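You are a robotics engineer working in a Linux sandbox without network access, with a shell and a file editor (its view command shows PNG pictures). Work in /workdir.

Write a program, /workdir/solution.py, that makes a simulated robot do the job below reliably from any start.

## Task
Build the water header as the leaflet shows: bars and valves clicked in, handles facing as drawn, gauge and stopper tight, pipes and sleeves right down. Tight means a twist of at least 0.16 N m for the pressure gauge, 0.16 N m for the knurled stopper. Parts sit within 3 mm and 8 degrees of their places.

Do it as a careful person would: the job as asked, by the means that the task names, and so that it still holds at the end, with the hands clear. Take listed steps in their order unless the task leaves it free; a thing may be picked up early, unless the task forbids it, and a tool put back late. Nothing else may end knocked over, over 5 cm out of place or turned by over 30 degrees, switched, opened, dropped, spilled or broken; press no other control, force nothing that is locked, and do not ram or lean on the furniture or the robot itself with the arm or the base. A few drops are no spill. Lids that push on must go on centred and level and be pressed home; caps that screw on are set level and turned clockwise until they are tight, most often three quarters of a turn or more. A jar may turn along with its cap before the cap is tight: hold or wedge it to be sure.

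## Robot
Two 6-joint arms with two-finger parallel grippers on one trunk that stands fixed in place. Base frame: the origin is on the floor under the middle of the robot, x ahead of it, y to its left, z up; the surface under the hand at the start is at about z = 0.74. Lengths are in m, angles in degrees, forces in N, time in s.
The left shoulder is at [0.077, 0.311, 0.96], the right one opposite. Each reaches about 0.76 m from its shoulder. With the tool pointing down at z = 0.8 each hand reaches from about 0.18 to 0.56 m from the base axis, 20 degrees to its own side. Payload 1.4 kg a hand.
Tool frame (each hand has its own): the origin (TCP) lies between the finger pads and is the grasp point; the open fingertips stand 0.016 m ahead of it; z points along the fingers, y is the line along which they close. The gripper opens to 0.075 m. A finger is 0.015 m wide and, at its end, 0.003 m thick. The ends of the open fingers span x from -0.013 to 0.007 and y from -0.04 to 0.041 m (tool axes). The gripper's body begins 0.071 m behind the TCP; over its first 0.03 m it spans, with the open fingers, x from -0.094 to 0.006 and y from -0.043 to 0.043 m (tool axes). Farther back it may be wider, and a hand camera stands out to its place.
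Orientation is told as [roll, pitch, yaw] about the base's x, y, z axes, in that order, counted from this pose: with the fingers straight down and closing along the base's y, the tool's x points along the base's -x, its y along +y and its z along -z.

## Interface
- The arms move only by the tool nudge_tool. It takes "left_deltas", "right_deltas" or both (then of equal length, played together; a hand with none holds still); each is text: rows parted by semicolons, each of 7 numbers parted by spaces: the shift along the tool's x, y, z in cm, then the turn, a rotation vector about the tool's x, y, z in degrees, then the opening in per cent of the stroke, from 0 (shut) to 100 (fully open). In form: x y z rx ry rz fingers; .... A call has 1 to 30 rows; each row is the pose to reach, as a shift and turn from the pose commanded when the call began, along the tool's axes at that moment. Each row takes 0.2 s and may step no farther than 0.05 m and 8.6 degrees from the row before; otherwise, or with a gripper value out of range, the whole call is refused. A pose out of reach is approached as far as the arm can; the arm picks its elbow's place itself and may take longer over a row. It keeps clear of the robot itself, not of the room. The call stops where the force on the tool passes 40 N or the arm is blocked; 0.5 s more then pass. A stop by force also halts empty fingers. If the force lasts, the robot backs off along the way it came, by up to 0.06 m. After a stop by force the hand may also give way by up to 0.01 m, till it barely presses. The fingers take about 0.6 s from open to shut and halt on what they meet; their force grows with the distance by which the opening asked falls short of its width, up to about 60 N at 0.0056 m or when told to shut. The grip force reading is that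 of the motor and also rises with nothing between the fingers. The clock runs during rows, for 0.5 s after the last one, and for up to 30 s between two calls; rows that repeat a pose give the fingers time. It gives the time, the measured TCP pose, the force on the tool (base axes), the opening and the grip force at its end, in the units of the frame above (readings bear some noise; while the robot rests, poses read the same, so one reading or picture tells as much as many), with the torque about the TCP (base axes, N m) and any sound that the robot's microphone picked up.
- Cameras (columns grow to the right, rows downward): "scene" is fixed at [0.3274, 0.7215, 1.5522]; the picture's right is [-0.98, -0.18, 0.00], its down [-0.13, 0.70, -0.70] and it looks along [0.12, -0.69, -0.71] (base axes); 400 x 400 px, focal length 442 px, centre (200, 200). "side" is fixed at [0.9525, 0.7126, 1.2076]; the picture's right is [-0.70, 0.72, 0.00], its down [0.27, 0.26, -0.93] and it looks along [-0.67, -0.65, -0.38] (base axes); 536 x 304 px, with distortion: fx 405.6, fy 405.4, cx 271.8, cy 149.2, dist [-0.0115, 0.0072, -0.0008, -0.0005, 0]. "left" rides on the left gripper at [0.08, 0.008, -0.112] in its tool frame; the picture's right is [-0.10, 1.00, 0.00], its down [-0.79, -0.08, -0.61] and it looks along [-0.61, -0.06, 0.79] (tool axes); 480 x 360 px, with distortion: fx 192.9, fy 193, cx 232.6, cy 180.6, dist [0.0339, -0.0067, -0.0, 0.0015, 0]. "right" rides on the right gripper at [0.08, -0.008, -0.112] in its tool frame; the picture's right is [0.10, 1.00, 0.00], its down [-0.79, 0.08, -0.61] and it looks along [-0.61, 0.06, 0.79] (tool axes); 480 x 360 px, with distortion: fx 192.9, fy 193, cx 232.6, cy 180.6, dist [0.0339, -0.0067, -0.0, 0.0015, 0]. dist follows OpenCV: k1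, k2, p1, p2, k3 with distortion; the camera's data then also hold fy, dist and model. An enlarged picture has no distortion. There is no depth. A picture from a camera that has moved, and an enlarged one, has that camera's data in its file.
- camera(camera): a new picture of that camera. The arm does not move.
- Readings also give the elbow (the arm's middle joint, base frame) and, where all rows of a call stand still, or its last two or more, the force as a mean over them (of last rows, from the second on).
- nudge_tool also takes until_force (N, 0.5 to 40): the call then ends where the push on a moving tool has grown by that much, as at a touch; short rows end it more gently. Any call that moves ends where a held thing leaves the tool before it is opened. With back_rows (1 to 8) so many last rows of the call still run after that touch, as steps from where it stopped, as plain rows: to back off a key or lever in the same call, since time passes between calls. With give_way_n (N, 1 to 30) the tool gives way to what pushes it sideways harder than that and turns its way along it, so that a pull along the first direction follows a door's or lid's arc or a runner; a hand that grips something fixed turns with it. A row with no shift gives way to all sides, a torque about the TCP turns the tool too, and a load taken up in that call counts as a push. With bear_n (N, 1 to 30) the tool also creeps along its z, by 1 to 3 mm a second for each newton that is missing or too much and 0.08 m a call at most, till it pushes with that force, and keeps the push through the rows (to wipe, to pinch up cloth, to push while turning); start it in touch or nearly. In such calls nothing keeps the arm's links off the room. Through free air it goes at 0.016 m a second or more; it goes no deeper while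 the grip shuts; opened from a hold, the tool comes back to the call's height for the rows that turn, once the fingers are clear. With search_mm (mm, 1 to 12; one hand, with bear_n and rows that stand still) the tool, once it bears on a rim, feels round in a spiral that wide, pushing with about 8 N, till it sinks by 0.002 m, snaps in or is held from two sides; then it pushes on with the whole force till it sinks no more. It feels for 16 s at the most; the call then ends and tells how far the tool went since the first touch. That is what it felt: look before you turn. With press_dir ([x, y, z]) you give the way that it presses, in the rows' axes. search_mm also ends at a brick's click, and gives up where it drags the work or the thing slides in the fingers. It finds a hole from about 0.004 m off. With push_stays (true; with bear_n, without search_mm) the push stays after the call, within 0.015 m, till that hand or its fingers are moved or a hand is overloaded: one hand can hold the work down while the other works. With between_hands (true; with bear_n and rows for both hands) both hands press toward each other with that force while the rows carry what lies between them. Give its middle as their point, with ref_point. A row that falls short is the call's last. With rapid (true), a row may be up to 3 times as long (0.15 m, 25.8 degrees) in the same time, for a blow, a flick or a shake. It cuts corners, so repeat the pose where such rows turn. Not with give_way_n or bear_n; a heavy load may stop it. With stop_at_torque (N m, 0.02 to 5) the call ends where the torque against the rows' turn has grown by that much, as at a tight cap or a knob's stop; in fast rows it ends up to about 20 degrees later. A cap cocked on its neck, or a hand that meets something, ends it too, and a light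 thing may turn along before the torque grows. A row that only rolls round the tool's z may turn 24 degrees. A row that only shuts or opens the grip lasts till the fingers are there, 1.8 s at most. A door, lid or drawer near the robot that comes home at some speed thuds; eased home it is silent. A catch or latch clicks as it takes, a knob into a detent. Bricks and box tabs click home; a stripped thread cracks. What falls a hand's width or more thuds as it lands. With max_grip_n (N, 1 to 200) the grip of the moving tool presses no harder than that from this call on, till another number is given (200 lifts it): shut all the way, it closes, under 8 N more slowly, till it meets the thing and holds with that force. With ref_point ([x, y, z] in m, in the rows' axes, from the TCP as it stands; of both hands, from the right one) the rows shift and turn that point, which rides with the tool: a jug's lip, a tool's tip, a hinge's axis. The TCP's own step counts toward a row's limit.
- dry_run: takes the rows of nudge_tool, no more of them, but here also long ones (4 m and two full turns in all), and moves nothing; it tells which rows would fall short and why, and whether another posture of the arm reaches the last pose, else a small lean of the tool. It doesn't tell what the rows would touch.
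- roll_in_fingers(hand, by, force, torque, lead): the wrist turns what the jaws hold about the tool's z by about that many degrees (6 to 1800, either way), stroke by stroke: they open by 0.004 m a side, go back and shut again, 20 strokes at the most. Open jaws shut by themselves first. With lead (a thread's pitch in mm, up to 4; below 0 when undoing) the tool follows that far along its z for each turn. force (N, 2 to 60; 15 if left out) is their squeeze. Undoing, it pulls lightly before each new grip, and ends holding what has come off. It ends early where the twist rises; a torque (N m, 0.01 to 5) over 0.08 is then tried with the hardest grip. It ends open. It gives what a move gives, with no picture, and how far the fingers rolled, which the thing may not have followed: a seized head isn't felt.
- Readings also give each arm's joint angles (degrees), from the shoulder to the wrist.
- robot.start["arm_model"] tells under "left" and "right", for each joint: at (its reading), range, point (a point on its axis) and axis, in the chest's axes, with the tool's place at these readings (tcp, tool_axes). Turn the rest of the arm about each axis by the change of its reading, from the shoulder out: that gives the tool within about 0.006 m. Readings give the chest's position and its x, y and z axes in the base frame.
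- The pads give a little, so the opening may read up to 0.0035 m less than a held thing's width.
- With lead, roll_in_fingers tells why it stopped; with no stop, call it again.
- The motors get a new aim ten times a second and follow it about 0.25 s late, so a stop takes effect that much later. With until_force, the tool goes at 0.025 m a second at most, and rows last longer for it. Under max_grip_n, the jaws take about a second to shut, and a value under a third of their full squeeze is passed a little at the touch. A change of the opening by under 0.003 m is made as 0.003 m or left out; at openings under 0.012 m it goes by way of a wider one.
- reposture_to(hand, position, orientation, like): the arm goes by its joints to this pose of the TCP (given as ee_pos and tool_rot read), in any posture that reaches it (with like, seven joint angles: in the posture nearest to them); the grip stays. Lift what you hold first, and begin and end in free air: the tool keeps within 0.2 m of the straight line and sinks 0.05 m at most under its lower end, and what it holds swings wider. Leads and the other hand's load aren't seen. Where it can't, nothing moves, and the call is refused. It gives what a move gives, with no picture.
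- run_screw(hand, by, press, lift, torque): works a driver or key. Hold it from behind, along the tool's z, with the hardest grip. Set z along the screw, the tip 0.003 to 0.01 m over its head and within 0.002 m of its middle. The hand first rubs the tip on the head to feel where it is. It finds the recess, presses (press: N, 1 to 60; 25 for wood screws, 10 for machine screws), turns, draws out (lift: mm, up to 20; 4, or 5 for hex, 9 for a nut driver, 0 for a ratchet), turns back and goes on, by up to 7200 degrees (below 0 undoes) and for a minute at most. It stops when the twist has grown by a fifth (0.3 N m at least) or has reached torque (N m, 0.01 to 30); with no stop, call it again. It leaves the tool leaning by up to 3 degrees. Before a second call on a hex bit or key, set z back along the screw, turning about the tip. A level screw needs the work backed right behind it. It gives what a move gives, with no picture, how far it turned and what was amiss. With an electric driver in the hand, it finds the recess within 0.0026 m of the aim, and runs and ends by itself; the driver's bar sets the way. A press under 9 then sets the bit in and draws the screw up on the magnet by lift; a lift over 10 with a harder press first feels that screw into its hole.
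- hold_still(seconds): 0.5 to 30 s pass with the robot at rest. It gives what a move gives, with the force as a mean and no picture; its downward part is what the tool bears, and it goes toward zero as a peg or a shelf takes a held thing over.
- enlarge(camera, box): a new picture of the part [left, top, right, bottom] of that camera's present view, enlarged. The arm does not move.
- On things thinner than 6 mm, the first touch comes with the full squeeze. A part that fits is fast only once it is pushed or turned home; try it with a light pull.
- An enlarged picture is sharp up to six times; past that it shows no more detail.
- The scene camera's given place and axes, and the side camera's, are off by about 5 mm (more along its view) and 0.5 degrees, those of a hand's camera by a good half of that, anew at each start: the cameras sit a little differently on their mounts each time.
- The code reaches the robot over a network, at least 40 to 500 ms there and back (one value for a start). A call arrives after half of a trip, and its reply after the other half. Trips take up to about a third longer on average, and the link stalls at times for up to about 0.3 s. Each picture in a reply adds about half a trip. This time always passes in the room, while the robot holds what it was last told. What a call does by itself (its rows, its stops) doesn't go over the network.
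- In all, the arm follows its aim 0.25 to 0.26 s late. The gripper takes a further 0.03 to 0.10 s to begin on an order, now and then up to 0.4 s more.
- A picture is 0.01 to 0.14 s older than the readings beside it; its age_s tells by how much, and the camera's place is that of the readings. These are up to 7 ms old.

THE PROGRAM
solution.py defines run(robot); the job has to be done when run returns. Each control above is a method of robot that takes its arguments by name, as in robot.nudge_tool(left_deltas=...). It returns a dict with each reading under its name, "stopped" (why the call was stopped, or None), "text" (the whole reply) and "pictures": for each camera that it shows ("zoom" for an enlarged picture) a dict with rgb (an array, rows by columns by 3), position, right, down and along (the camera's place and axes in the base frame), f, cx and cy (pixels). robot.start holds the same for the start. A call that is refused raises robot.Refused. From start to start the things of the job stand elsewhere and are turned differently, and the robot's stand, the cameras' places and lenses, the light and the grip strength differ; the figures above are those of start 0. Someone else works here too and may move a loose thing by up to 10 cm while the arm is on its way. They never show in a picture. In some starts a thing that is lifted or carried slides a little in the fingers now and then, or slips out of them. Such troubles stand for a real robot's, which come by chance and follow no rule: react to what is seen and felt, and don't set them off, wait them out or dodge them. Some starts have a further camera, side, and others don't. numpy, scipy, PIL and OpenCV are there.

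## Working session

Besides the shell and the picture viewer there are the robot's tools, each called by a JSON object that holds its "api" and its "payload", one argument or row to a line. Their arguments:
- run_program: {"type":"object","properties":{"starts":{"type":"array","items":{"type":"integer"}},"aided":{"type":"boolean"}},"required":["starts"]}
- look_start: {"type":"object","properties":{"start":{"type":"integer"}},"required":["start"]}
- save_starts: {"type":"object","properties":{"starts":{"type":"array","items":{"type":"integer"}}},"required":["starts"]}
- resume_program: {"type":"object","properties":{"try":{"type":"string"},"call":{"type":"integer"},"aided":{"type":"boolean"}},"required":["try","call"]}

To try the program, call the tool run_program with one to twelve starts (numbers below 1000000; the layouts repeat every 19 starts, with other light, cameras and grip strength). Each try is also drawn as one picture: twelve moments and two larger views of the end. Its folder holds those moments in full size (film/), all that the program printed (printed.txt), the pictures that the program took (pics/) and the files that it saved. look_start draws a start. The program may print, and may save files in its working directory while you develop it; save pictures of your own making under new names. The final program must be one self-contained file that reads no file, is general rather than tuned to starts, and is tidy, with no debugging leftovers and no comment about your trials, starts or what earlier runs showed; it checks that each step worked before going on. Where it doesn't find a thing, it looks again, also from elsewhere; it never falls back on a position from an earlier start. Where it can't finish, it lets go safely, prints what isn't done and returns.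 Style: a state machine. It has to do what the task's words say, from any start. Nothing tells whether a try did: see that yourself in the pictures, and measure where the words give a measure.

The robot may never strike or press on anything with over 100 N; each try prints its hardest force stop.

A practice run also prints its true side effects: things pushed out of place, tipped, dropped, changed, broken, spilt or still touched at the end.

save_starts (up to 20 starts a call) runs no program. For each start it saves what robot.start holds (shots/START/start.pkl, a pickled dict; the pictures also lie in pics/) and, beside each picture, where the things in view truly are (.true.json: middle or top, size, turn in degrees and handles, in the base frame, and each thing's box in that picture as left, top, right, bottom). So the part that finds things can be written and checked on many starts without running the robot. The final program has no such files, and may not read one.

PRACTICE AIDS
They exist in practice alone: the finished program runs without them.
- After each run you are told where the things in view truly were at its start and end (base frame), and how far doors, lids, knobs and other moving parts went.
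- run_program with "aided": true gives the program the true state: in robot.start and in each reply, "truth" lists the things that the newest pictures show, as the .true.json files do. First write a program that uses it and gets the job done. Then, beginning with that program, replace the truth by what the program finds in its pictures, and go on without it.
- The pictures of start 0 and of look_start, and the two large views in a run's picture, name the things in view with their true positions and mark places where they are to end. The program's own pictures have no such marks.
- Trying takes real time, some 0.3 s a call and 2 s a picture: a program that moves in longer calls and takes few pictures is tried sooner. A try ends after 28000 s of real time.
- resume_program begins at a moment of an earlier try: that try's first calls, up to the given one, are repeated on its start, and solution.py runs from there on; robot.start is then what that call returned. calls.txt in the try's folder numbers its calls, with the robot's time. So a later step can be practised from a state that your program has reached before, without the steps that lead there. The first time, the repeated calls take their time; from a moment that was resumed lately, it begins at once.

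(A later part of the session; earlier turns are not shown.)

```bash
cd /workdir && cat src/00_head.py src/10_solids.py src/15_shapes.py
```

```text
"""Builds the water header of the leaflet with two arms and their hand cameras.

Every thing on the bench has a simple solid model. The models are fitted to the
edges in the pictures, which tells where the parts, the board and the hands
truly are. A state machine then takes the parts through the leaflet's steps.
"""
from contextlib import contextmanager, suppress
from copy import copy
from dataclasses import dataclass
from enum import Enum
from functools import cached_property
from itertools import combinations, product, zip_longest

import numpy as np
import cv2
from scipy.spatial import ConvexHull
from scipy.spatial.transform import Rotation

MM = 0.001
DEG = np.pi / 180
HANDS = ("left", "right")
X, Y, Z = np.eye(3)
BENCH_Z = 0.74
RNG = np.random.default_rng(0)


# ---------------------------------------------------------------- poses

def norm(v):
    return np.sqrt((np.asarray(v) ** 2).sum(-1))


def unit(v):
    return np.asarray(v) / np.maximum(norm(v), 1e-12)[..., None]


def turn(vector):
    """Rotation matrices of rotation vectors."""
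    angle = norm(vector)[..., None, None]
    skew = np.cross(np.eye(3), unit(vector)[..., None, :])
    return np.eye(3) + np.sin(angle) * skew + (1 - np.cos(angle)) * skew @ skew


def turn_vector(matrix):
    return Rotation.from_matrix(matrix.reshape(-1, 3, 3)).as_rotvec().reshape(matrix.shape[:-1])


def transposed(matrix):
    return np.swapaxes(matrix, -1, -2)


def turn_onto(a, b):
    """The shortest rotation that takes direction a to direction b."""
    axis = np.cross(a, b)
    return turn(unit(axis) * np.arctan2(norm(axis), (a * b).sum(-1))[..., None])


def angle_between(a, b):
    return np.arctan2(norm(np.cross(a, b)), (a * b).sum(-1))


def wrap(angle):
    return (angle + np.pi) % (2 * np.pi) - np.pi


def pose(place=(0, 0, 0), axes=np.eye(3)):
    place, axes = np.asarray(place, float), np.asarray(axes)
    out = np.zeros(np.broadcast_shapes(place.shape[:-1], axes.shape[:-2]) + (4, 4))
    out[..., :3, :3], out[..., :3, 3], out[..., 3, 3] = axes, place, 1
    return out


def inverse(frame):
    return np.linalg.inv(frame)


def carry(frame, points):
    """Points given in a frame, told in that frame's parent."""
    points = np.asarray(points, float)
    if points.ndim == 1:
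        return frame[..., :3, :3] @ points + frame[..., :3, 3]
    return points @ transposed(frame[..., :3, :3]) + frame[..., None, :3, 3]


def shifted(frame, shift):
    return pose(shift) @ frame


def twist_about(twist, centre):
    """The motion that turns by twist[3:] about a centre and shifts by twist[:3]."""
    axes = turn(twist[..., 3:])
    return pose(centre + twist[..., :3] - (axes @ centre[..., None])[..., 0], axes)


def turned(frame, vector, centre):
    vector = np.asarray(vector, float)
    return twist_about(np.concatenate([0 * vector, vector], -1), centre) @ frame


def difference(new, old):
    """Shift and turn from one pose to another, in base axes."""
    return np.concatenate([(new - old)[..., :3, 3], turn_vector(new[..., :3, :3] @ transposed(old[..., :3, :3]))], -1)


def blend(a, b, share):
    step = difference(b, a) * np.asarray(share)[..., None]
    return pose(a[:3, 3] + step[..., :3], turn(step[..., 3:]) @ a[:3, :3])


def twist_pose(twist):
    return pose(twist[..., :3], turn(twist[..., 3:]))


def doubt(across, up, lean, spin):
    """Covariance of a pose from its spreads in mm and degrees."""
    return np.diag(np.r_[np.array([across, across, up]) * MM, np.array([lean, lean, spin]) * DEG] ** 2)


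def turned_doubt(cov, axes):
    both = np.kron(np.eye(2), axes)
    return both @ cov @ both.T


# ---------------------------------------------------------------- solids

BENCH, WOOD, BRASS, COPPER, RED, BLUE, DARK, PALE, STEEL, PAPER, SHADE, ANY = range(12)


class Solid:
    """A convex block of up to eight faces, or a cylinder along its own z."""

    def __init__(self, material, frame, half, radius=0.0, bore=0.0, corners=None, crisp=1.0):
        self.material, self.frame, self.half = material, frame, half
        self.radius, self.bore, self.crisp = radius, bore, crisp
        self.planes = np.tile([0, 0, 1, -9.0], (8, 1))
        if corners is None:
            self.planes[:2] = [[0, 0, 1, -half[2]], [0, 0, -1, -half[2]]]
            self.reach = np.hypot(radius, half[2])
            self.edges = self.rims()
            corners = np.vstack([radius * circle(12) + half[2] * end for end in (Z, -Z)])
        else:
            self.hull = ConvexHull(corners)
            first = np.unique(self.hull.equations.round(4) + 0.0, axis=0, return_index=True)[1]
            self.planes[:len(first)] = self.hull.equations[first]
            self.reach = norm(corners).max()
            self.edges = self.creases()
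        self.corners = carry(frame, corners)

    def rims(self):
        """Rows of point, direction and the two faces' normals, one for each mm of edge."""
        rows = []
        for radius in filter(None, (self.radius, self.bore)):
            out = circle(int(2 * np.pi * radius / MM))
            for end in (Z, -Z):
                cap = np.broadcast_to(end, out.shape)
                wall = out if radius == self.radius else cap
                rows.append(np.c_[radius * out + self.half[2] * end, np.cross(Z, out), cap, wall])
        return np.vstack(rows)

    def creases(self):
        hull, rows = self.hull, [np.zeros((0, 12))]
        for face, others in enumerate(hull.neighbors):
            for other in others[others > face] if self.crisp else ():
                one, two = hull.equations[[face, other], :3]
                a, b = hull.points[np.intersect1d(hull.simplices[face], hull.simplices[other])]
                count = int(norm(b - a) / MM)
                if one @ two < 0.99 and count > 2:
                    points = np.linspace(a, b, count + 1)[1:-1]
                    rows.append(np.c_[points, np.tile(np.r_[unit(b - a), one, two], (count - 1, 1))])
        return np.vstack(rows)

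    def skin(self, step):
        """Points spread over the surface, in the shape's frame."""
        if self.radius:
            ring = circle(max(6, int(2 * np.pi * self.radius / step))) * self.radius
            levels = np.linspace(-1, 1, 2 + int(2 * self.half[2] / step)) * self.half[2]
            points = [ring + z * Z for z in levels] + [ring[::2] / 2 + z * Z for z in levels[[0, -1]]]
        else:
            points = [self.hull.points]
            for a, b, c in self.hull.points[self.hull.simplices]:
                n = 1 + int(1.3 * max(norm(b - a), norm(c - a), norm(c - b)) / step)
                i, j = np.triu_indices(n + 1)
                points.append(a + np.outer(i / n, b - a) + np.outer(1 - j / n, c - a))
        points = np.vstack(points)
        return carry(self.frame, points[np.unique((1.3 * points / step).round(), axis=0, return_index=True)[1]])


def circle(count):
    angles = np.arange(count) * 2 * np.pi / count
    return np.c_[np.cos(angles), np.sin(angles), 0 * angles]


def block(material, corners, crisp=1.0):
    """The convex hull of corners given in mm."""
    corners = np.array(corners, float) * MM
    low, high = corners.min(0), corners.max(0)
    middle = (low + high) / 2
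    return Solid(material, pose(middle), (high - low) / 2, corners=corners - middle, crisp=crisp)


def box(material, xs, ys, zs, crisp=1.0):
    return block(material, [(x, y, z) for x in xs for y in ys for z in zs], crisp)


def nut(material, flats, zs, y=0.0, spin=0.0, crisp=1.0):
    ring = circle(6) @ turn(spin * DEG * Z).T * flats / np.sqrt(3)
    return block(material, np.vstack([ring + [0, y, z] for z in zs]), crisp)


def rod(material, radius, span, axis=Z, at=(0, 0, 0), bore=0.0, crisp=1.0):
    frame = pose((np.array(at) + axis * np.mean(span)) * MM, turn_onto(Z, axis))
    half = np.array([radius, radius, abs(span[1] - span[0]) / 2]) * MM
    return Solid(material, frame, half, radius * MM, bore * MM, crisp=crisp)


class Shape:
    """Solids joined rigidly."""

    FIELDS = ("material", "frame", "half", "radius", "bore", "crisp", "planes", "reach")

    def __init__(self, solids):
        self.solids = solids
        for name in self.FIELDS:
            setattr(self, name, np.array([getattr(s, name) for s in solids]))
        centres = self.frame[:, :3, 3]
        spans = (abs(self.frame[:, :3, :3]) @ self.half[..., None])[..., 0]
        self.low, self.high = (centres - spans).min(0), (centres + spans).max(0)
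        self.middle, self.size = (self.low + self.high) / 2, norm(self.high - self.low) / 2
        self.centroid = np.average(centres, 0, self.half.prod(1))
        self.round = bool(self.radius.all())
        self.reversible = self.round and len(solids) == 1
        self.flat = (self.high - self.low)[0] > 0.06
        self.skins = {}

    def skin(self, step):
        if step not in self.skins:
            self.skins[step] = np.vstack([s.skin(step) for s in self.solids])
        return self.skins[step]

    @cached_property
    def swatches(self):
        """Points on the surface with their normals, materials and signs; rare materials get more than their share."""
        scene, ways, rows = Scene([Body("", self, pose())]), unit(RNG.normal(size=(24, 3))), []
        for way in np.vstack([ways, -ways]):
            eye = self.middle + way
            rays = unit(RNG.uniform(self.low, self.high, (150, 3)) - eye)
            depth, solid, material, normal = scene.cast(eye, rays)
            rows.append(np.c_[eye + depth[:, None] * rays, normal, material, 1 + 0 * depth][solid >= 0])
        rows = np.vstack(rows)
        if self.flat:
            rows = np.vstack([self.margin(), rows[np.isin(rows[:, 6], (RED, BLUE))]])
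        chosen = [RNG.permutation(np.nonzero(rows[:, 6] == m)[0]) for m in np.unique(rows[:, 6])]
        counts = np.sqrt([len(c) for c in chosen])
        total = 260 if self.flat else 130
        rows = rows[np.concatenate([c[:int(1 + total * n / counts.sum())] for c, n in zip(chosen, counts)])]
        return rows[:, :3], rows[:, 3:6], rows[:, 6].astype(int), rows[:, 7].astype(np.int8)

    def margin(self):
        """Swatches just inside the upper face of the first solid, and with the other sign just outside it."""
        solid, ring = self.solids[0], circle(600)[:, :2]
        plane = solid.hull.equations[solid.hull.equations[:, 2].argmax()]
        corners = solid.corners[abs(solid.hull.points @ plane[:3] + plane[3]) < 1e-6]
        _, spans, axes = np.linalg.svd(corners - corners.mean(0))
        signs = np.resize([1, -1], len(ring))
        halves = spans[:2] / 2 - (signs * RNG.uniform(3 * MM, 20 * MM, len(ring)))[:, None]
        points = corners.mean(0) + ring / abs(ring).max(1)[:, None] * halves @ axes[:2]
        return np.c_[points, np.tile(np.r_[plane[:3], solid.material], (len(ring), 1)), signs]

    @cached_property
    def postures(self):
        """Turns in which the shape may be found, leaving aside a turn about the vertical."""
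        if self.high[1] > 0.05:
            return turn(np.outer(np.arange(4) * np.pi / 2, Y))
        lying = turn(np.pi / 2 * Y) @ turn(np.outer(np.arange(8) * np.pi / 4, Z))
        return np.concatenate([lying, [np.eye(3)] * 7, [turn(np.pi * Y)]])

    @cached_property
    def hull(self):
        points = self.skin(max(4 * MM, self.size / 12))
        return points[ConvexHull(points).vertices]


class Body:
    """A shape at a pose; cov tells how well that pose is known (None: exactly)."""

    def __init__(self, name, shape, frame, cov=None, holder=None):
        self.name, self.shape, self.frame, self.cov, self.holder = name, shape, frame, cov, holder
        self.support = self.seen = self.quality = self.merit = 0.0

    @property
    def middle(self):
        return carry(self.frame, self.shape.middle)

    def corners(self):
        """For each solid, points whose hull it is."""
        return [carry(self.frame, solid.corners) for solid in self.shape.solids]

    def surround(self, margin):
        """Points that enclose the body with a margin."""
        return carry(self.frame, np.array(list(product(*zip(self.shape.low - margin, self.shape.high + margin)))))

    def loosen(self, *spreads):
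        self.cov = self.cov + doubt(*spreads)

    def put(self, frame):
        """Gives the body a new pose; its covariance turns with it."""
        if self.cov is not None:
            self.cov = turned_doubt(self.cov, frame[:3, :3] @ self.frame[:3, :3].T)
        self.frame = frame


class Scene:
    """The solids of several bodies in the base frame, for rays and distances."""

    def __init__(self, bodies):
        self.bodies = bodies
        for name in Shape.FIELDS:
            setattr(self, name, np.concatenate([getattr(b.shape, name) for b in bodies]))
        self.solids = [s for b in bodies for s in b.shape.solids]
        self.owner = np.concatenate([[i] * len(b.shape.solids) for i, b in enumerate(bodies)])
        self.frame = np.array([b.frame for b in bodies])[self.owner] @ self.frame
        self.axes, self.centre = self.frame[:, :3, :3], self.frame[:, :3, 3]

    def cast(self, eye, rays):
        """Depth, solid, material and normal of what unit rays from one eye meet first."""
        towards = self.centre - eye
        slack = (towards ** 2).sum(1) - self.reach ** 2
        ray, solid = np.nonzero(rays @ towards.T > np.where(slack > 0, np.sqrt(abs(slack)), -9))
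        start = np.einsum("mi,mij->mj", -towards, self.axes)
        height = (np.einsum("mki,mi->mk", self.planes[..., :3], start) + self.planes[..., 3])[solid]
        start, way = start[solid], np.einsum("ni,nij->nj", rays[ray], self.axes[solid])
        normals = self.planes[solid, :, :3]
        rate = np.einsum("nki,ni->nk", normals, way) + 1e-12
        times = -height / rate
        entries = np.where(rate < 0, times, -9)
        enter, leave = entries.max(1), np.where(rate > 0, times, 9).min(1)
        normal = normals[np.arange(len(ray)), entries.argmax(1)]
        radius = np.where(self.radius[solid] > 0, self.radius[solid], 99)
        a = (way[:, :2] ** 2).sum(1) + 1e-12
        b = (way[:, :2] * start[:, :2]).sum(1)
        square = b * b - a * ((start[:, :2] ** 2).sum(1) - radius ** 2)
        root = np.sqrt(abs(square))
        on_wall = (-b - root) / a > enter
        enter = np.where(on_wall, (-b - root) / a, enter)
        met = (square > 0) & (enter > 0) & (enter < np.minimum(leave, (root - b) / a))
        inside = norm((start + enter[:, None] * way)[:, :2]) < self.bore[solid]
        enter = np.where(inside, (np.sqrt(abs(square - a * (radius ** 2 - self.bore[solid] ** 2))) - b) / a, enter)
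        outward = unit((start + enter[:, None] * way) * [1, 1, 0])
        normal = np.where(on_wall[:, None], outward, np.where(inside[:, None], -outward, normal))
        hits = np.nonzero(met & (enter < leave))[0]
        hits = hits[np.argsort(-enter[hits])]
        out = np.full(len(rays), 9.0), np.full(len(rays), -1), np.full(len(rays), ANY), np.zeros_like(rays)
        normal = np.einsum("nij,nj->ni", self.axes[solid[hits]], normal[hits])
        for target, value in zip(out, (enter[hits], solid[hits], self.material[solid[hits]], normal)):
            target[ray[hits]] = value
        return out

    def distance(self, points, limit=0.03):
        """How far each point is from the nearest solid, up to a limit."""
        flat = points.reshape(-1, 3).astype(np.float32)
        out = np.full(len(flat), limit, np.float32)
        spans = (abs(self.axes) @ self.half[..., None])[..., 0] + limit
        lows, highs = self.centre - spans, self.centre + spans
        near = (lows < flat.max(0)).all(1) & (highs > flat.min(0)).all(1)
        columns = np.ascontiguousarray(flat.T)
        for owner in np.unique(self.owner[near]):
            group = np.nonzero(near & (self.owner == owner))[0]
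            close = inside_box(columns, lows[group].min(0), highs[group].max(0))
            nearby = columns[:, close]
            for i in group if len(close) else ():
                chosen = close[inside_box(nearby, lows[i], highs[i])]
                if len(chosen):
                    local = self.axes[i].T @ (flat[chosen] - self.centre[i]).T
                    gap = (self.planes[i, :, :3] @ local + self.planes[i, :, 3:]).max(0)
                    if self.radius[i]:
                        gap = np.maximum(gap, np.hypot(local[0], local[1]) - self.radius[i])
                    out[chosen] = np.minimum(out[chosen], gap)
        return out.reshape(points.shape[:-1])


def inside_box(columns, low, high):
    low, high = low.astype(np.float32)[:, None], high.astype(np.float32)[:, None]
    return np.nonzero(((columns > low) & (columns < high)).all(0))[0]


# ---------------------------------------------------------------- the things of the job (mm)

BAR_HALF = {BLUE: 110, RED: 85}
BAR_ROW = {BLUE: -40.5, RED: 51.3}
BAR_SEAT = {BLUE: 22, RED: 42}
HOLE_DEPTH = 12 * MM


def board_shape():
    solids = [box(WOOD, (-95, 95), (-149.8, 149.8), (0, 11.7))]
    solids += [rod(STEEL, 4, (11.7, 13), at=(x, y, 0), crisp=0.5) for x in (-83, 83) for y in (-138, 138)]
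    for colour, half in BAR_HALF.items():
        x, seat = BAR_ROW[colour], BAR_SEAT[colour]
        for side, wall in ((1, 4), (-1, 18.2)):
            ys = (side * (half - 17), side * (half + 5))
            solids.append(box(colour, (x - 18.6, x + 18.6), ys, (11.7, seat)))
            solids += [box(colour, (x + s * 15, x + s * 18.2), ys, (seat, seat + 18.5)) for s in (-1, 1)]
            solids.append(box(colour, (x - 15, x + 15), (side * (half + 1), ys[1]), (seat, seat + wall)))
    return Shape(solids)


def port_places(colour):
    return np.arange(BAR_HALF[colour] - 25, 50 - BAR_HALF[colour], -50)


def bar_shape(colour):
    half = BAR_HALF[colour]
    return Shape([box(BRASS, (-13.3, 13.3), (0.7 - half, half - 0.7), (-13.3, 13.6)),
                  rod(BRASS, 9, (half - 0.7, half + 9.3), Y), rod(colour, 11.4, (half + 9.3, half + 24.4), Y),
                  box(colour, (-13.6, 13.6), (-24.5, 24.5), (-8.5, 8.5), 0.5),
                  nut(STEEL, 21.9, (13.6, 28.7), 30 - half), nut(SHADE, 11.5, (28.7, 28.8), 30 - half)]
                 + [rod(BRASS, 11.6, (13.6, 28), at=(0, y, 0), bore=8) for y in port_places(colour)])


def valve_shape(colour):
    return Shape([rod(COPPER, 7, (0, 13)), nut(BRASS, 21.3, (13, 20)),
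                  rod(BRASS, 11.8, (20, 42), crisp=0.6), rod(BRASS, 11.4, (42, 47.8)),
                  rod(BRASS, 5.6, (47.8, 66)), rod(BRASS, 4.5, (66, 67.4), crisp=0.5),
                  rod(STEEL, 3, (-19, -10), X, (0, 0, 31.7), crisp=0.5),
                  box(colour, (-23.1, -18.5), (-14.2, 14.2), (26.7, 36.7))])


BOARD = board_shape()
BARS = {colour: bar_shape(colour) for colour in (RED, BLUE)}
VALVES = {colour: valve_shape(colour) for colour in (RED, BLUE)}
PIPES = {colour: Shape([rod(colour, 7.8, (0, 80), bore=5.7)]) for colour in (RED, BLUE)}
SLEEVE = Shape([rod(COPPER, 9.3, (0, 15.8), bore=8.2)])
STOPPER = Shape([rod(BRASS, 5.8, (0, 10.3)), rod(BRASS, 9.3, (10.3, 15)), rod(BRASS, 13.7, (15, 30))])
GAUGE = Shape([rod(BRASS, 6.5, (0, 12)), rod(BRASS, 8, (12, 20), crisp=0.3), rod(DARK, 23.3, (20, 41.7)),
               rod(PALE, 21.3, (41.7, 41.9))])
PARTS_TRAY = Shape([box(WOOD, (-100, 110), (-125, 125), (0, 15.7))]
                   + [rod(SHADE, 7.5, (15.7, 15.8), at=(0, y, 0)) for y in range(-100, 101, 50)]
                   + [rod(SHADE, 6.5, (15.7, 15.8), at=(75, y, 0)) for y in (-50, 50)])
PIPE_TRAY = Shape([box(WOOD, (-105, 105), (-125, 125), (0, 15.7))])
FULL_PIPE_TRAY = Shape(PIPE_TRAY.solids + [rod(RED if y < 0 else BLUE, 7.8, (15.7, 95.7), at=(75, y, 0))
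                                           for y in range(-100, 101, 50)])
LEAFLET = Shape([block(PAPER, [(x, y, z) for x, z in ((2, 5), (152, 264), (152, 5)) for y in (-210, 210)])])
BENCH_TOP = Shape([box(BENCH, (0, 1100), (-700, 800), (-40, 0), 0)])
RACK = Shape([box(BLUE, (-70, 450), (-900, -580), (-200, 700), 0)])
BOARD_SPAN = np.array([[-0.095, -0.14], [0.095, 0.14]])
BENCH_SPAN = np.array([[-0.33, -0.58], [0.36, 0.58]])


def finger_shape(side):
    """One finger, with its pad in the plane y = 0 of the tool frame."""
    levels = ((15.7, 5.4, -6.5, 0, 2.8), (-8, 4.7, -25.8, 0.3, 7.4), (-39, 6.3, -57.4, 3.3, 18.4),
              (-54, 6.5, -94, 3.3, 23), (-68, 6.5, -94, 3.3, 23))
    return Shape([block(DARK, [(x, side * y, z) for z, front, back, inner, outer in levels[i:i + 2]
                               for x in (front, back) for y in (inner, outer)], float(i < 2)) for i in range(4)])


FINGERS = {side: finger_shape(side) for side in (-1, 1)}
PALM = Shape([box(DARK, (-94, 7), (-43, 43), (-86, -58), 0), rod(DARK, 31, (-195, -86), at=(-44, 0, 0), crisp=0)])
CAMERA_BOX = Shape([box(DARK, (-15, 98), (-20, 20), (-137, -119), 0)])
WRIST_MOTOR = Shape([rod(DARK, 34, (-98, 0), X, crisp=0), box(DARK, (-70, 35), (-35, 35), (-105, -25), 0)])
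LINKS = [Shape([rod(PALE, 42, (-30, length + 30), crisp=0)]) for length in (264, 252)]
TRUNK = Shape([box(DARK, (-150, 150), (-420, 420), (780, 905), 0), rod(DARK, 45, (900, 1600), crisp=0)])
```

```bash
cd /workdir && cat src/20_arm.py src/25_colours.py | cut -c1-260
```

```text
# ---------------------------------------------------------------- arms

SHOULDER = {"left": np.array([0.06, 0.3, 0.96]), "right": np.array([0.06, -0.3, 0.96])}
LENGTHS, OUTSET, BEND = np.array([0.264, 0.25224, 0.074]), 0.02, np.arctan2(0.06, 0.245)
WRIST_TO_TCP = np.array([0.044, 0, 0.1663])
LOWEST, HIGHEST = np.array([[-148, -88, 22, -88, -88, -118], [148, 118, 175, 88, 88, 118]]) * DEG
DRAG = np.array([0.42, 1.4, 0.8, 0.9, 0.78, 0.72]) * DEG
STICKING = np.array([0.45, 2.5, 1.6, 1.35, 1.0, 1.0]) * DEG
TAP_GAIN = np.array([1.0, 1.0, 0.8, 1.4, 2.3, 2.3])
TAP_SCATTER = np.array([0.12, 0.2, 0.4, 0.14, 0.09, 0.12]) * DEG
STIFFNESS = np.array([80.0, 80, 80, 10, 10, 10])
DOWN = np.diag([-1.0, 1, -1])
STROKE = 0.075
CAMERA = {"left": pose([0.08, 0.0078, -0.1115], turn([-0.49637, -0.54774, 1.60173])),
          "right": pose([0.08, -0.0078, -0.1106], turn([-0.53366, -0.48375, 1.41556]))}


def link_slopes(q):
    return np.cumsum(q[..., 1:4], -1) - [0, BEND, 0]


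def link_frames(hand, q):
    """Frames of the upper arm, the forearm, the wrist and the tool for joint angles q."""
    swing, slopes = turn(q[..., :1] * Z), link_slopes(q)
    upper, fore, wrist = (swing @ turn(slopes[..., i, None] * Y) for i in range(3))
    shoulder = SHOULDER[hand] + OUTSET * swing[..., 0]
    elbow = shoulder + LENGTHS[0] * upper[..., 2]
    centre = elbow + LENGTHS[1] * fore[..., 2] + LENGTHS[2] * wrist[..., 2]
    tool = wrist @ turn(q[..., 4:5] * X) @ turn(q[..., 5:] * Z)
    return pose(shoulder, upper), pose(elbow, fore), pose(centre, wrist), pose(centre + tool @ WRIST_TO_TCP, tool)


def tool_frame(hand, q):
    return link_frames(hand, q)[3]


def joint_angles(hand, frames):
    """Joint angles for tool frames; a frame out of reach gets a straight elbow, which is past its limit."""
    axes = frames[..., :3, :3]
    centre = frames[..., :3, 3] - axes @ WRIST_TO_TCP - SHOULDER[hand]
    swing = np.arctan2(centre[..., 1], centre[..., 0])
    axes = turn(-swing[..., None] * Z) @ axes
    pitch = np.arctan2(axes[..., 0, 2], axes[..., 2, 2]) % (2 * np.pi)
    out = norm(centre[..., :2]) - OUTSET - LENGTHS[2] * np.sin(pitch)
    up = centre[..., 2] - LENGTHS[2] * np.cos(pitch)
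    upper, fore = LENGTHS[:2]
    elbow = np.arccos(np.clip((out ** 2 + up ** 2 - upper ** 2 - fore ** 2) / (2 * upper * fore), -1, 1))
    lift = np.arctan2(out, up) - np.arctan2(fore * np.sin(elbow), upper + fore * np.cos(elbow))
    return np.stack([swing, lift, elbow + BEND, pitch - lift - elbow - BEND,
                     np.arcsin(np.clip(-axes[..., 1, 2], -1, 1)), np.arctan2(axes[..., 1, 0], axes[..., 1, 1])], -1)


def slack(q):
    """How far the joints are from their nearest limit."""
    return np.minimum(q - LOWEST, HIGHEST - q).min(-1)


def leaning(place, azimuth, tilt):
    """A tool frame whose fingers lean from straight down by tilt, towards an azimuth."""
    return pose(place, turn(np.multiply.outer(azimuth, Z)) @ turn(np.multiply.outer(-tilt, Y)) @ DOWN)


class Calibration:
    """A Kalman filter for how the true hand differs from the motors' readings.

    Its state: a twist of the arm's base; the joints' offsets, slopes and play; the links' sag;
    a twist at the tool, and a second one there that fades as the arm moves on.
    """

    SPREAD = np.r_[np.array([11, 11, 2]) * MM, np.array([0.3, 0.3, 1]) * DEG, [2 * DEG] * 6, [0.5 * DEG] * 9, [0.03 * DEG] * 6,
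                   [1.5 * MM] * 3, [0.3 * DEG] * 3, [1.4 * MM] * 3, [0.3 * DEG] * 3]
    MIDDLE = np.array([0, 30, 80, 30, 0, 0]) * DEG

    def __init__(self, hand):
        self.hand, self.state, self.cov = hand, 0 * self.SPREAD, np.diag(self.SPREAD ** 2)
        self.state[21], self.flank = 0.07 * DEG, np.zeros(6)
        tips = self.slope(self.MIDDLE + [0, 0, 0, 40 * DEG, 0, 0], np.zeros(3))[:3]
        self.cov -= self.cov @ tips.T @ np.linalg.solve(tips @ self.cov @ tips.T + (7 * MM) ** 2 * np.eye(3), tips @ self.cov)

    def errors(self, q, state):
        out = state[..., 6:12] + state[..., 12:18] * (q - self.MIDDLE) - state[..., 21:27] * self.flank
        out[..., 1:4] += state[..., 18:21] * (np.sin(link_slopes(q)) - 0.5)
        return out

    def ends(self, state):
        return twist_about(state[..., :6], SHOULDER[self.hand]), twist_pose(state[..., 27:33] + state[..., 33:])

    def frame(self, q, state=None):
        state = self.state if state is None else state
        base, tool = self.ends(state)
        return base @ tool_frame(self.hand, q + self.errors(q, state)) @ tool

    def joints(self, frames):
        """The readings at which the hand truly is at these frames."""
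        base, tool = self.ends(self.state)
        true = joint_angles(self.hand, inverse(base) @ frames @ inverse(tool))
        q = true - self.errors(true - self.state[6:12], self.state)
        q[..., 2] = np.where(true[..., 2] < BEND + 6 * DEG, 0, q[..., 2])
        return q

    def slope(self, q, point=PALM.middle):
        """How the hand's turn and a point on it change with the state."""
        moved = self.frame(q, self.state + 1e-5 * np.eye(len(self.state)))
        out = difference(moved, self.frame(q)).T / 1e-5
        out[:3] += np.cross(out[3:].T, self.frame(q)[:3, :3] @ point).T
        return out

    def doubt(self, q):
        slope = self.slope(q)
        return slope @ self.cov @ slope.T

    def advance(self, step):
        """Follows a step of the joints."""
        self.flank = np.clip(self.flank + step / (0.08 * DEG), -1, 1)
        keep = np.r_[np.ones(33), [np.exp(-abs(step).max() / (25 * DEG))] * 6]
        self.state = self.state * keep
        self.cov = self.cov * np.outer(keep, keep) + np.diag((1 - keep ** 2) * self.SPREAD ** 2)

    def loosen(self, share):
        self.cov[33:, 33:] += np.diag((share * self.SPREAD[33:]) ** 2)

    def learn(self, q, twist, cov):
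        """Takes in a fit that moved the palm by a twist and left this covariance."""
        before = self.doubt(q)
        gain = self.cov @ self.slope(q).T @ np.linalg.inv(before)
        self.state = self.state + gain @ twist
        self.cov = self.cov - 0.97 * gain @ (before - cov) @ gain.T


def probe_points():
    """Rows of point and radius that stand for the palm, and for the links in their own frames."""
    palm = PALM.solids[0].skin(11 * MM)
    motor = [(-0.044, 0, z, 0.036) for z in (-0.105, -0.135, -0.165)]
    bracket = [(x, 0, -0.122, 0.014) for x in (0, 0.02, 0.04, 0.06)] + [(0.085, 0, -0.123, 0.024)]
    links = [[(0, 0, z, 0.045) for z in np.linspace(0.1, 0.26, 3)], [(0, 0, z, 0.045) for z in np.linspace(0, 0.25, 6)],
             [(-0.04, 0, 0, 0.04), (-0.07, 0, 0, 0.04), (-0.04, 0, -0.05, 0.04)]]
    return [np.array(rows) for rows in links] + [np.vstack([np.c_[palm, [4 * MM] * len(palm)], motor, bracket])]


def finger_points():
    tip, rest = (np.vstack([s.skin(step * MM) for s in solids])
                 for solids, step in ((FINGERS[1].solids[:1], 5), (FINGERS[1].solids[1:], 10)))
    points = np.vstack([tip, rest])
    return np.c_[points, np.clip(-0.05 * points[:, 2], 0, 3 * MM)]


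PROBES, FINGER_PROBES = probe_points(), finger_points()


def hand_probes(opening):
    """Rows of point and radius that stand for a hand with its fingers at an opening."""
    return np.vstack([PROBES[3]] + [(FINGER_PROBES + [0, opening / 2, 0, 0]) * [1, side, 1, 1] for side in (-1, 1)])


class Arm:
    """One arm: its readings, the pose last commanded, and where its hand truly is."""

    def __init__(self, hand, reply):
        self.hand, self.model, self.camera, self.tint = hand, Calibration(hand), CAMERA[hand], np.zeros(3)
        self.palm = Body("palm", PALM, pose(), doubt(1, 1, 1, 1))
        self.fingers = [Body("finger", FINGERS[side], pose(), holder=self.palm) for side in (-1, 1)]
        self.limbs = [Body("limb", shape, pose()) for shape in LINKS + [WRIST_MOTOR, CAMERA_BOX]]
        self.held, self.grasp, self.weight, self.q, self.lens = None, None, 0.0, None, None
        self.lag, self.sticking, self.way = np.array([-DRAG, DRAG]), np.array([STICKING] * 2), np.zeros(6)
        self.read(reply)
        self.sent, self.astray, self.opening = self.reading, True, self.width

    @property
    def frame(self):
        return self.palm.frame

    @property
    def eye(self):
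        return carry(self.frame, self.camera[:3, 3])

    @property
    def bodies(self):
        return [self.palm] + self.fingers + self.limbs

    def read(self, reply):
        """Takes the joint angles that agree best with the rounded readings of the joints and of the tool."""
        angles, place, euler, self.width, self.force = (
            np.array(reply[self.hand + "_" + name])
            for name in ("joint angles", "ee_pos", "tool_rot", "gripper_width", "ft_force"))
        side = -1 if self.hand == "left" else 1
        q = (np.delete(angles, 2) - [0, 0, 0, 0, 90, 0]) * [side, 1, 1, 1, side, side] * DEG
        told = pose(place, Rotation.from_euler("xyz", euler, degrees=True).as_matrix() @ DOWN)
        frame, weights = tool_frame(self.hand, q), np.array([9, 9, 9, 1, 1, 1])
        slope = difference(tool_frame(self.hand, q + 1e-5 * np.eye(6)), frame) / 1e-5 * weights
        self.take(q + np.linalg.solve(slope @ slope.T + np.eye(6), slope @ (difference(told, frame) * weights)))

    def take(self, q):
        if self.q is not None:
            self.model.advance(q - self.q)
        self.reading, self.q = tool_frame(self.hand, q), q
        self.arrange(self.model.frame(q))

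    def arrange(self, frame):
        """Puts the hand at a frame, with all that rides on it."""
        self.palm.frame = frame
        gap = self.width + (2 * MM if self.held else 0)
        for side, finger in zip((-1, 1), self.fingers):
            finger.frame = frame @ pose(side * gap / 2 * Y)
        for limb, place in zip(self.limbs, link_frames(self.hand, joint_angles(self.hand, frame))):
            limb.frame = place
        if self.held:
            self.held.put(frame @ inverse(self.grasp))

    def hold(self, part):
        self.held, part.holder, self.grasp = part, self.palm, inverse(part.frame) @ self.frame

    def let_go(self):
        if self.held:
            self.held.holder = None
        self.held = None

    def probes(self, frames, opening, load=None):
        """Points and radii that stand for the arm at these tool frames, with a load given in tool axes."""
        hand = np.vstack([hand_probes(opening)] + ([] if load is None else [np.c_[load, 0 * load[:, 0]]]))
        groups = zip(link_frames(self.hand, joint_angles(self.hand, frames))[:3] + (frames,), PROBES[:3] + [hand])
        points, radii = zip(*((carry(frame, rows[:, :3]), rows[:, 3]) for frame, rows in groups))
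        return np.concatenate(points, -2), np.concatenate(radii)

    def load(self):
        return carry(inverse(self.grasp), self.held.shape.skin(8 * MM)) if self.held else None

    def levers(self, q, point):
        """How far a point, given in tool axes, moves for each joint's turn."""
        q = q[..., None, :]
        return (carry(self.model.frame(q + 1e-5 * np.eye(6)), point) - carry(self.model.frame(q), point)) / 1e-5

    def strain(self, q, force, point):
        """How far the soft joints' aims must lie beyond them for the hand to push with a force at a point."""
        return self.levers(q, point) @ force / STIFFNESS

    def droop(self, q):
        """The strain that bears the load's weight."""
        if not self.held:
            return 0 * q
        return self.strain(q, self.weight * Z, carry(inverse(self.grasp), self.held.shape.centroid))

    def aims(self, path):
        """Joint aims that make the dragging joints follow a path of readings."""
        way, out, last = np.zeros(6), [], self.q
        for q in path:
            moving = abs(q - last) > 0.06 * DEG
            way, last = np.where(moving, np.sign(q - last), way), np.where(moving, q, last)
            out.append(q + self.lag.mean(0) + way * (self.lag[1] - self.lag[0]) / 2)
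        self.way = way
        return np.array(out) + self.droop(path)

    def learn_lag(self, aim, start):
        """After a free move: keeps how far each joint that moved has stayed behind its aim."""
        lag = aim - self.q - self.droop(self.q)
        for joint in np.nonzero((self.q - start) * self.way > 0.25 * DEG)[0]:
            way, drag = self.way[joint], DRAG[joint]
            side = int(way > 0)
            seen = np.clip(lag[joint], (way - 0.8) * drag, (way + 0.8) * drag)
            self.lag[side, joint] += 0.4 * (seen - self.lag[side, joint])

    def rest(self):
        """The aims that leave each joint midway between the two ends of its friction."""
        return self.q + self.lag.mean(0) + self.droop(self.q)

    def miss(self, spot, target, sinking):
        """How far a frame that rides on the tool is off a target, and what each joint does about it.

        With sinking, both hold for the moment when the shoulder alone has lowered it to the target's level.
        """
        q = self.q.copy()
        for _ in range(3 if sinking else 1):
            frame = self.model.frame(q) @ spot
            slope = difference(self.model.frame(q + 1e-5 * np.eye(6)) @ spot, frame) / 1e-5
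            error = difference(target, frame)
            q[1] += error[2] / slope[1, 2]
        if sinking:
            slope = slope - np.outer(slope[:, 2] / slope[1, 2], slope[1])
        return error, slope, q[1] - self.q[1]

    def correction(self, error, slope, joints):
        """The steps of those few joints that best undo an error, given how roughly each one steps."""
        best, least = None, np.inf
        for count in range(1, len(joints) + 1):
            for chosen in map(list, combinations(joints, count)):
                some = slope[chosen]
                step = np.linalg.solve(some @ some.T + 1e-5 * np.eye(count), some @ error)
                cost = norm(error - step @ some) ** 2 + 0.12 * ((TAP_SCATTER[chosen] * norm(some)) ** 2).sum()
                if cost < least:
                    best, least = step @ np.eye(6)[chosen], cost
        return best / max(1, abs(best).max() / (1.3 * DEG))

    def rows(self, poses):
        """The text of rows for commanded poses."""
        steps = inverse(self.sent) @ poses
        numbers = np.c_[100 * steps[:, :3, 3], turn_vector(steps[:, :3, :3]) / DEG,
                        np.full(len(steps), np.clip(100 * self.opening / STROKE, 0, 100))]
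        return ";".join(" ".join("%.3f" % n for n in row) for row in numbers)

    def paced(self, poses):
        """The same poses, with more put between wherever a step is too long for a row."""
        out, last = [], self.sent
        for frame in poses:
            step = difference(frame, last)
            count = int(max(norm(step[:3]) / 0.048, norm(step[3:]) / (8.2 * DEG))) + 1
            out.extend(blend(last, frame, np.arange(1, count + 1) / count))
            last = frame
        return np.array(out)


# ---------------------------------------------------------------- colours

COLOUR_LOW, COLOUR_STEP, COLOUR_CELLS = np.array([-1.0, -1.4, -2.4]), np.array([0.015, 0.025, 0.1]), (140, 100, 36)

# A material's colours lie along a line of (redness, blueness), told against the bench's own colour.
# Then come the line's width, the range of brightness and the softness of that range's ends.
COLOURS = ((BENCH, (-0.11, 0.17), (0.03, -0.03), 0.024, (-0.3, 0.25), 0.2),
           (BENCH, (0.00, 0.00), (0.13, -0.12), 0.033, (-0.75, -0.2), 0.2),
           (WOOD, (-0.15, 0.12), (-0.035, -0.05), 0.022, (0.05, 0.7), 0.2),
           (WOOD, (-0.04, -0.04), (0.07, -0.17), 0.025, (-0.7, -0.1), 0.25),
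           (BRASS, (0.04, -0.33), (0.27, -1.15), 0.055, (-1.5, 0.3), 0.3),
           (BRASS, (-0.13, -0.16), (0.04, -0.5), 0.05, (0.0, 0.8), 0.2),
           (COPPER, (0.19, -0.15), (0.36, -0.33), 0.045, (-1.7, 0.3), 0.3),
           (COPPER, (0.36, -0.35), (0.58, -0.75), 0.06, (-2.0, 0.3), 0.3),
           (RED, (0.35, 0.08), (0.85, 0.02), 0.11, (-1.7, 0.3), 0.3),
           (BLUE, (-0.33, 0.52), (-0.75, 0.85), 0.085, (-1.7, 0.3), 0.3),
           (DARK, (-0.24, 0.32), (-0.12, 0.16), 0.045, (-2.5, -0.45), 0.2),
           (DARK, (-0.12, 0.16), (0.03, -0.05), 0.045, (-2.5, -1.0), 0.2),
           (PALE, (-0.26, 0.34), (-0.18, 0.22), 0.035, (0.0, 1.2), 0.25),
           (STEEL, (-0.26, 0.36), (-0.16, 0.23), 0.05, (-1.0, 1.2), 0.3),
           (STEEL, (-0.16, 0.23), (-0.05, 0.06), 0.035, (-1.2, 0.8), 0.3),
           (PAPER, (-0.26, 0.36), (-0.09, 0.17), 0.035, (-0.7, 1.2), 0.25))


def likeness_table():
    """For each cell of colour, how well it suits each material, from 0 to 1."""
    cells = np.indices(COLOUR_CELLS).reshape(3, -1).T * COLOUR_STEP + COLOUR_LOW
    table = np.zeros((len(cells), ANY + 1), np.float32)
    for material, start, end, width, (low, high), softness in COLOURS:
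        line, offset = np.subtract(end, start), cells[:, :2] - start
        aside = norm(offset - np.clip(offset @ line / (line @ line), 0, 1)[:, None] * line) / width
        beyond = (cells[:, 2] - np.clip(cells[:, 2], low, high)) / softness
        table[:, material] = np.maximum(table[:, material], (1 + (aside ** 2 + beyond ** 2) / 6) ** -3)
    table /= np.maximum(table.max(1, keepdims=True), 0.05)
    table[:, SHADE] = 1 / (1 + np.exp((cells[:, 2] + 0.4) / 0.12))
    table[:, ANY] = 1
    return table


LIKENESS = likeness_table()
```

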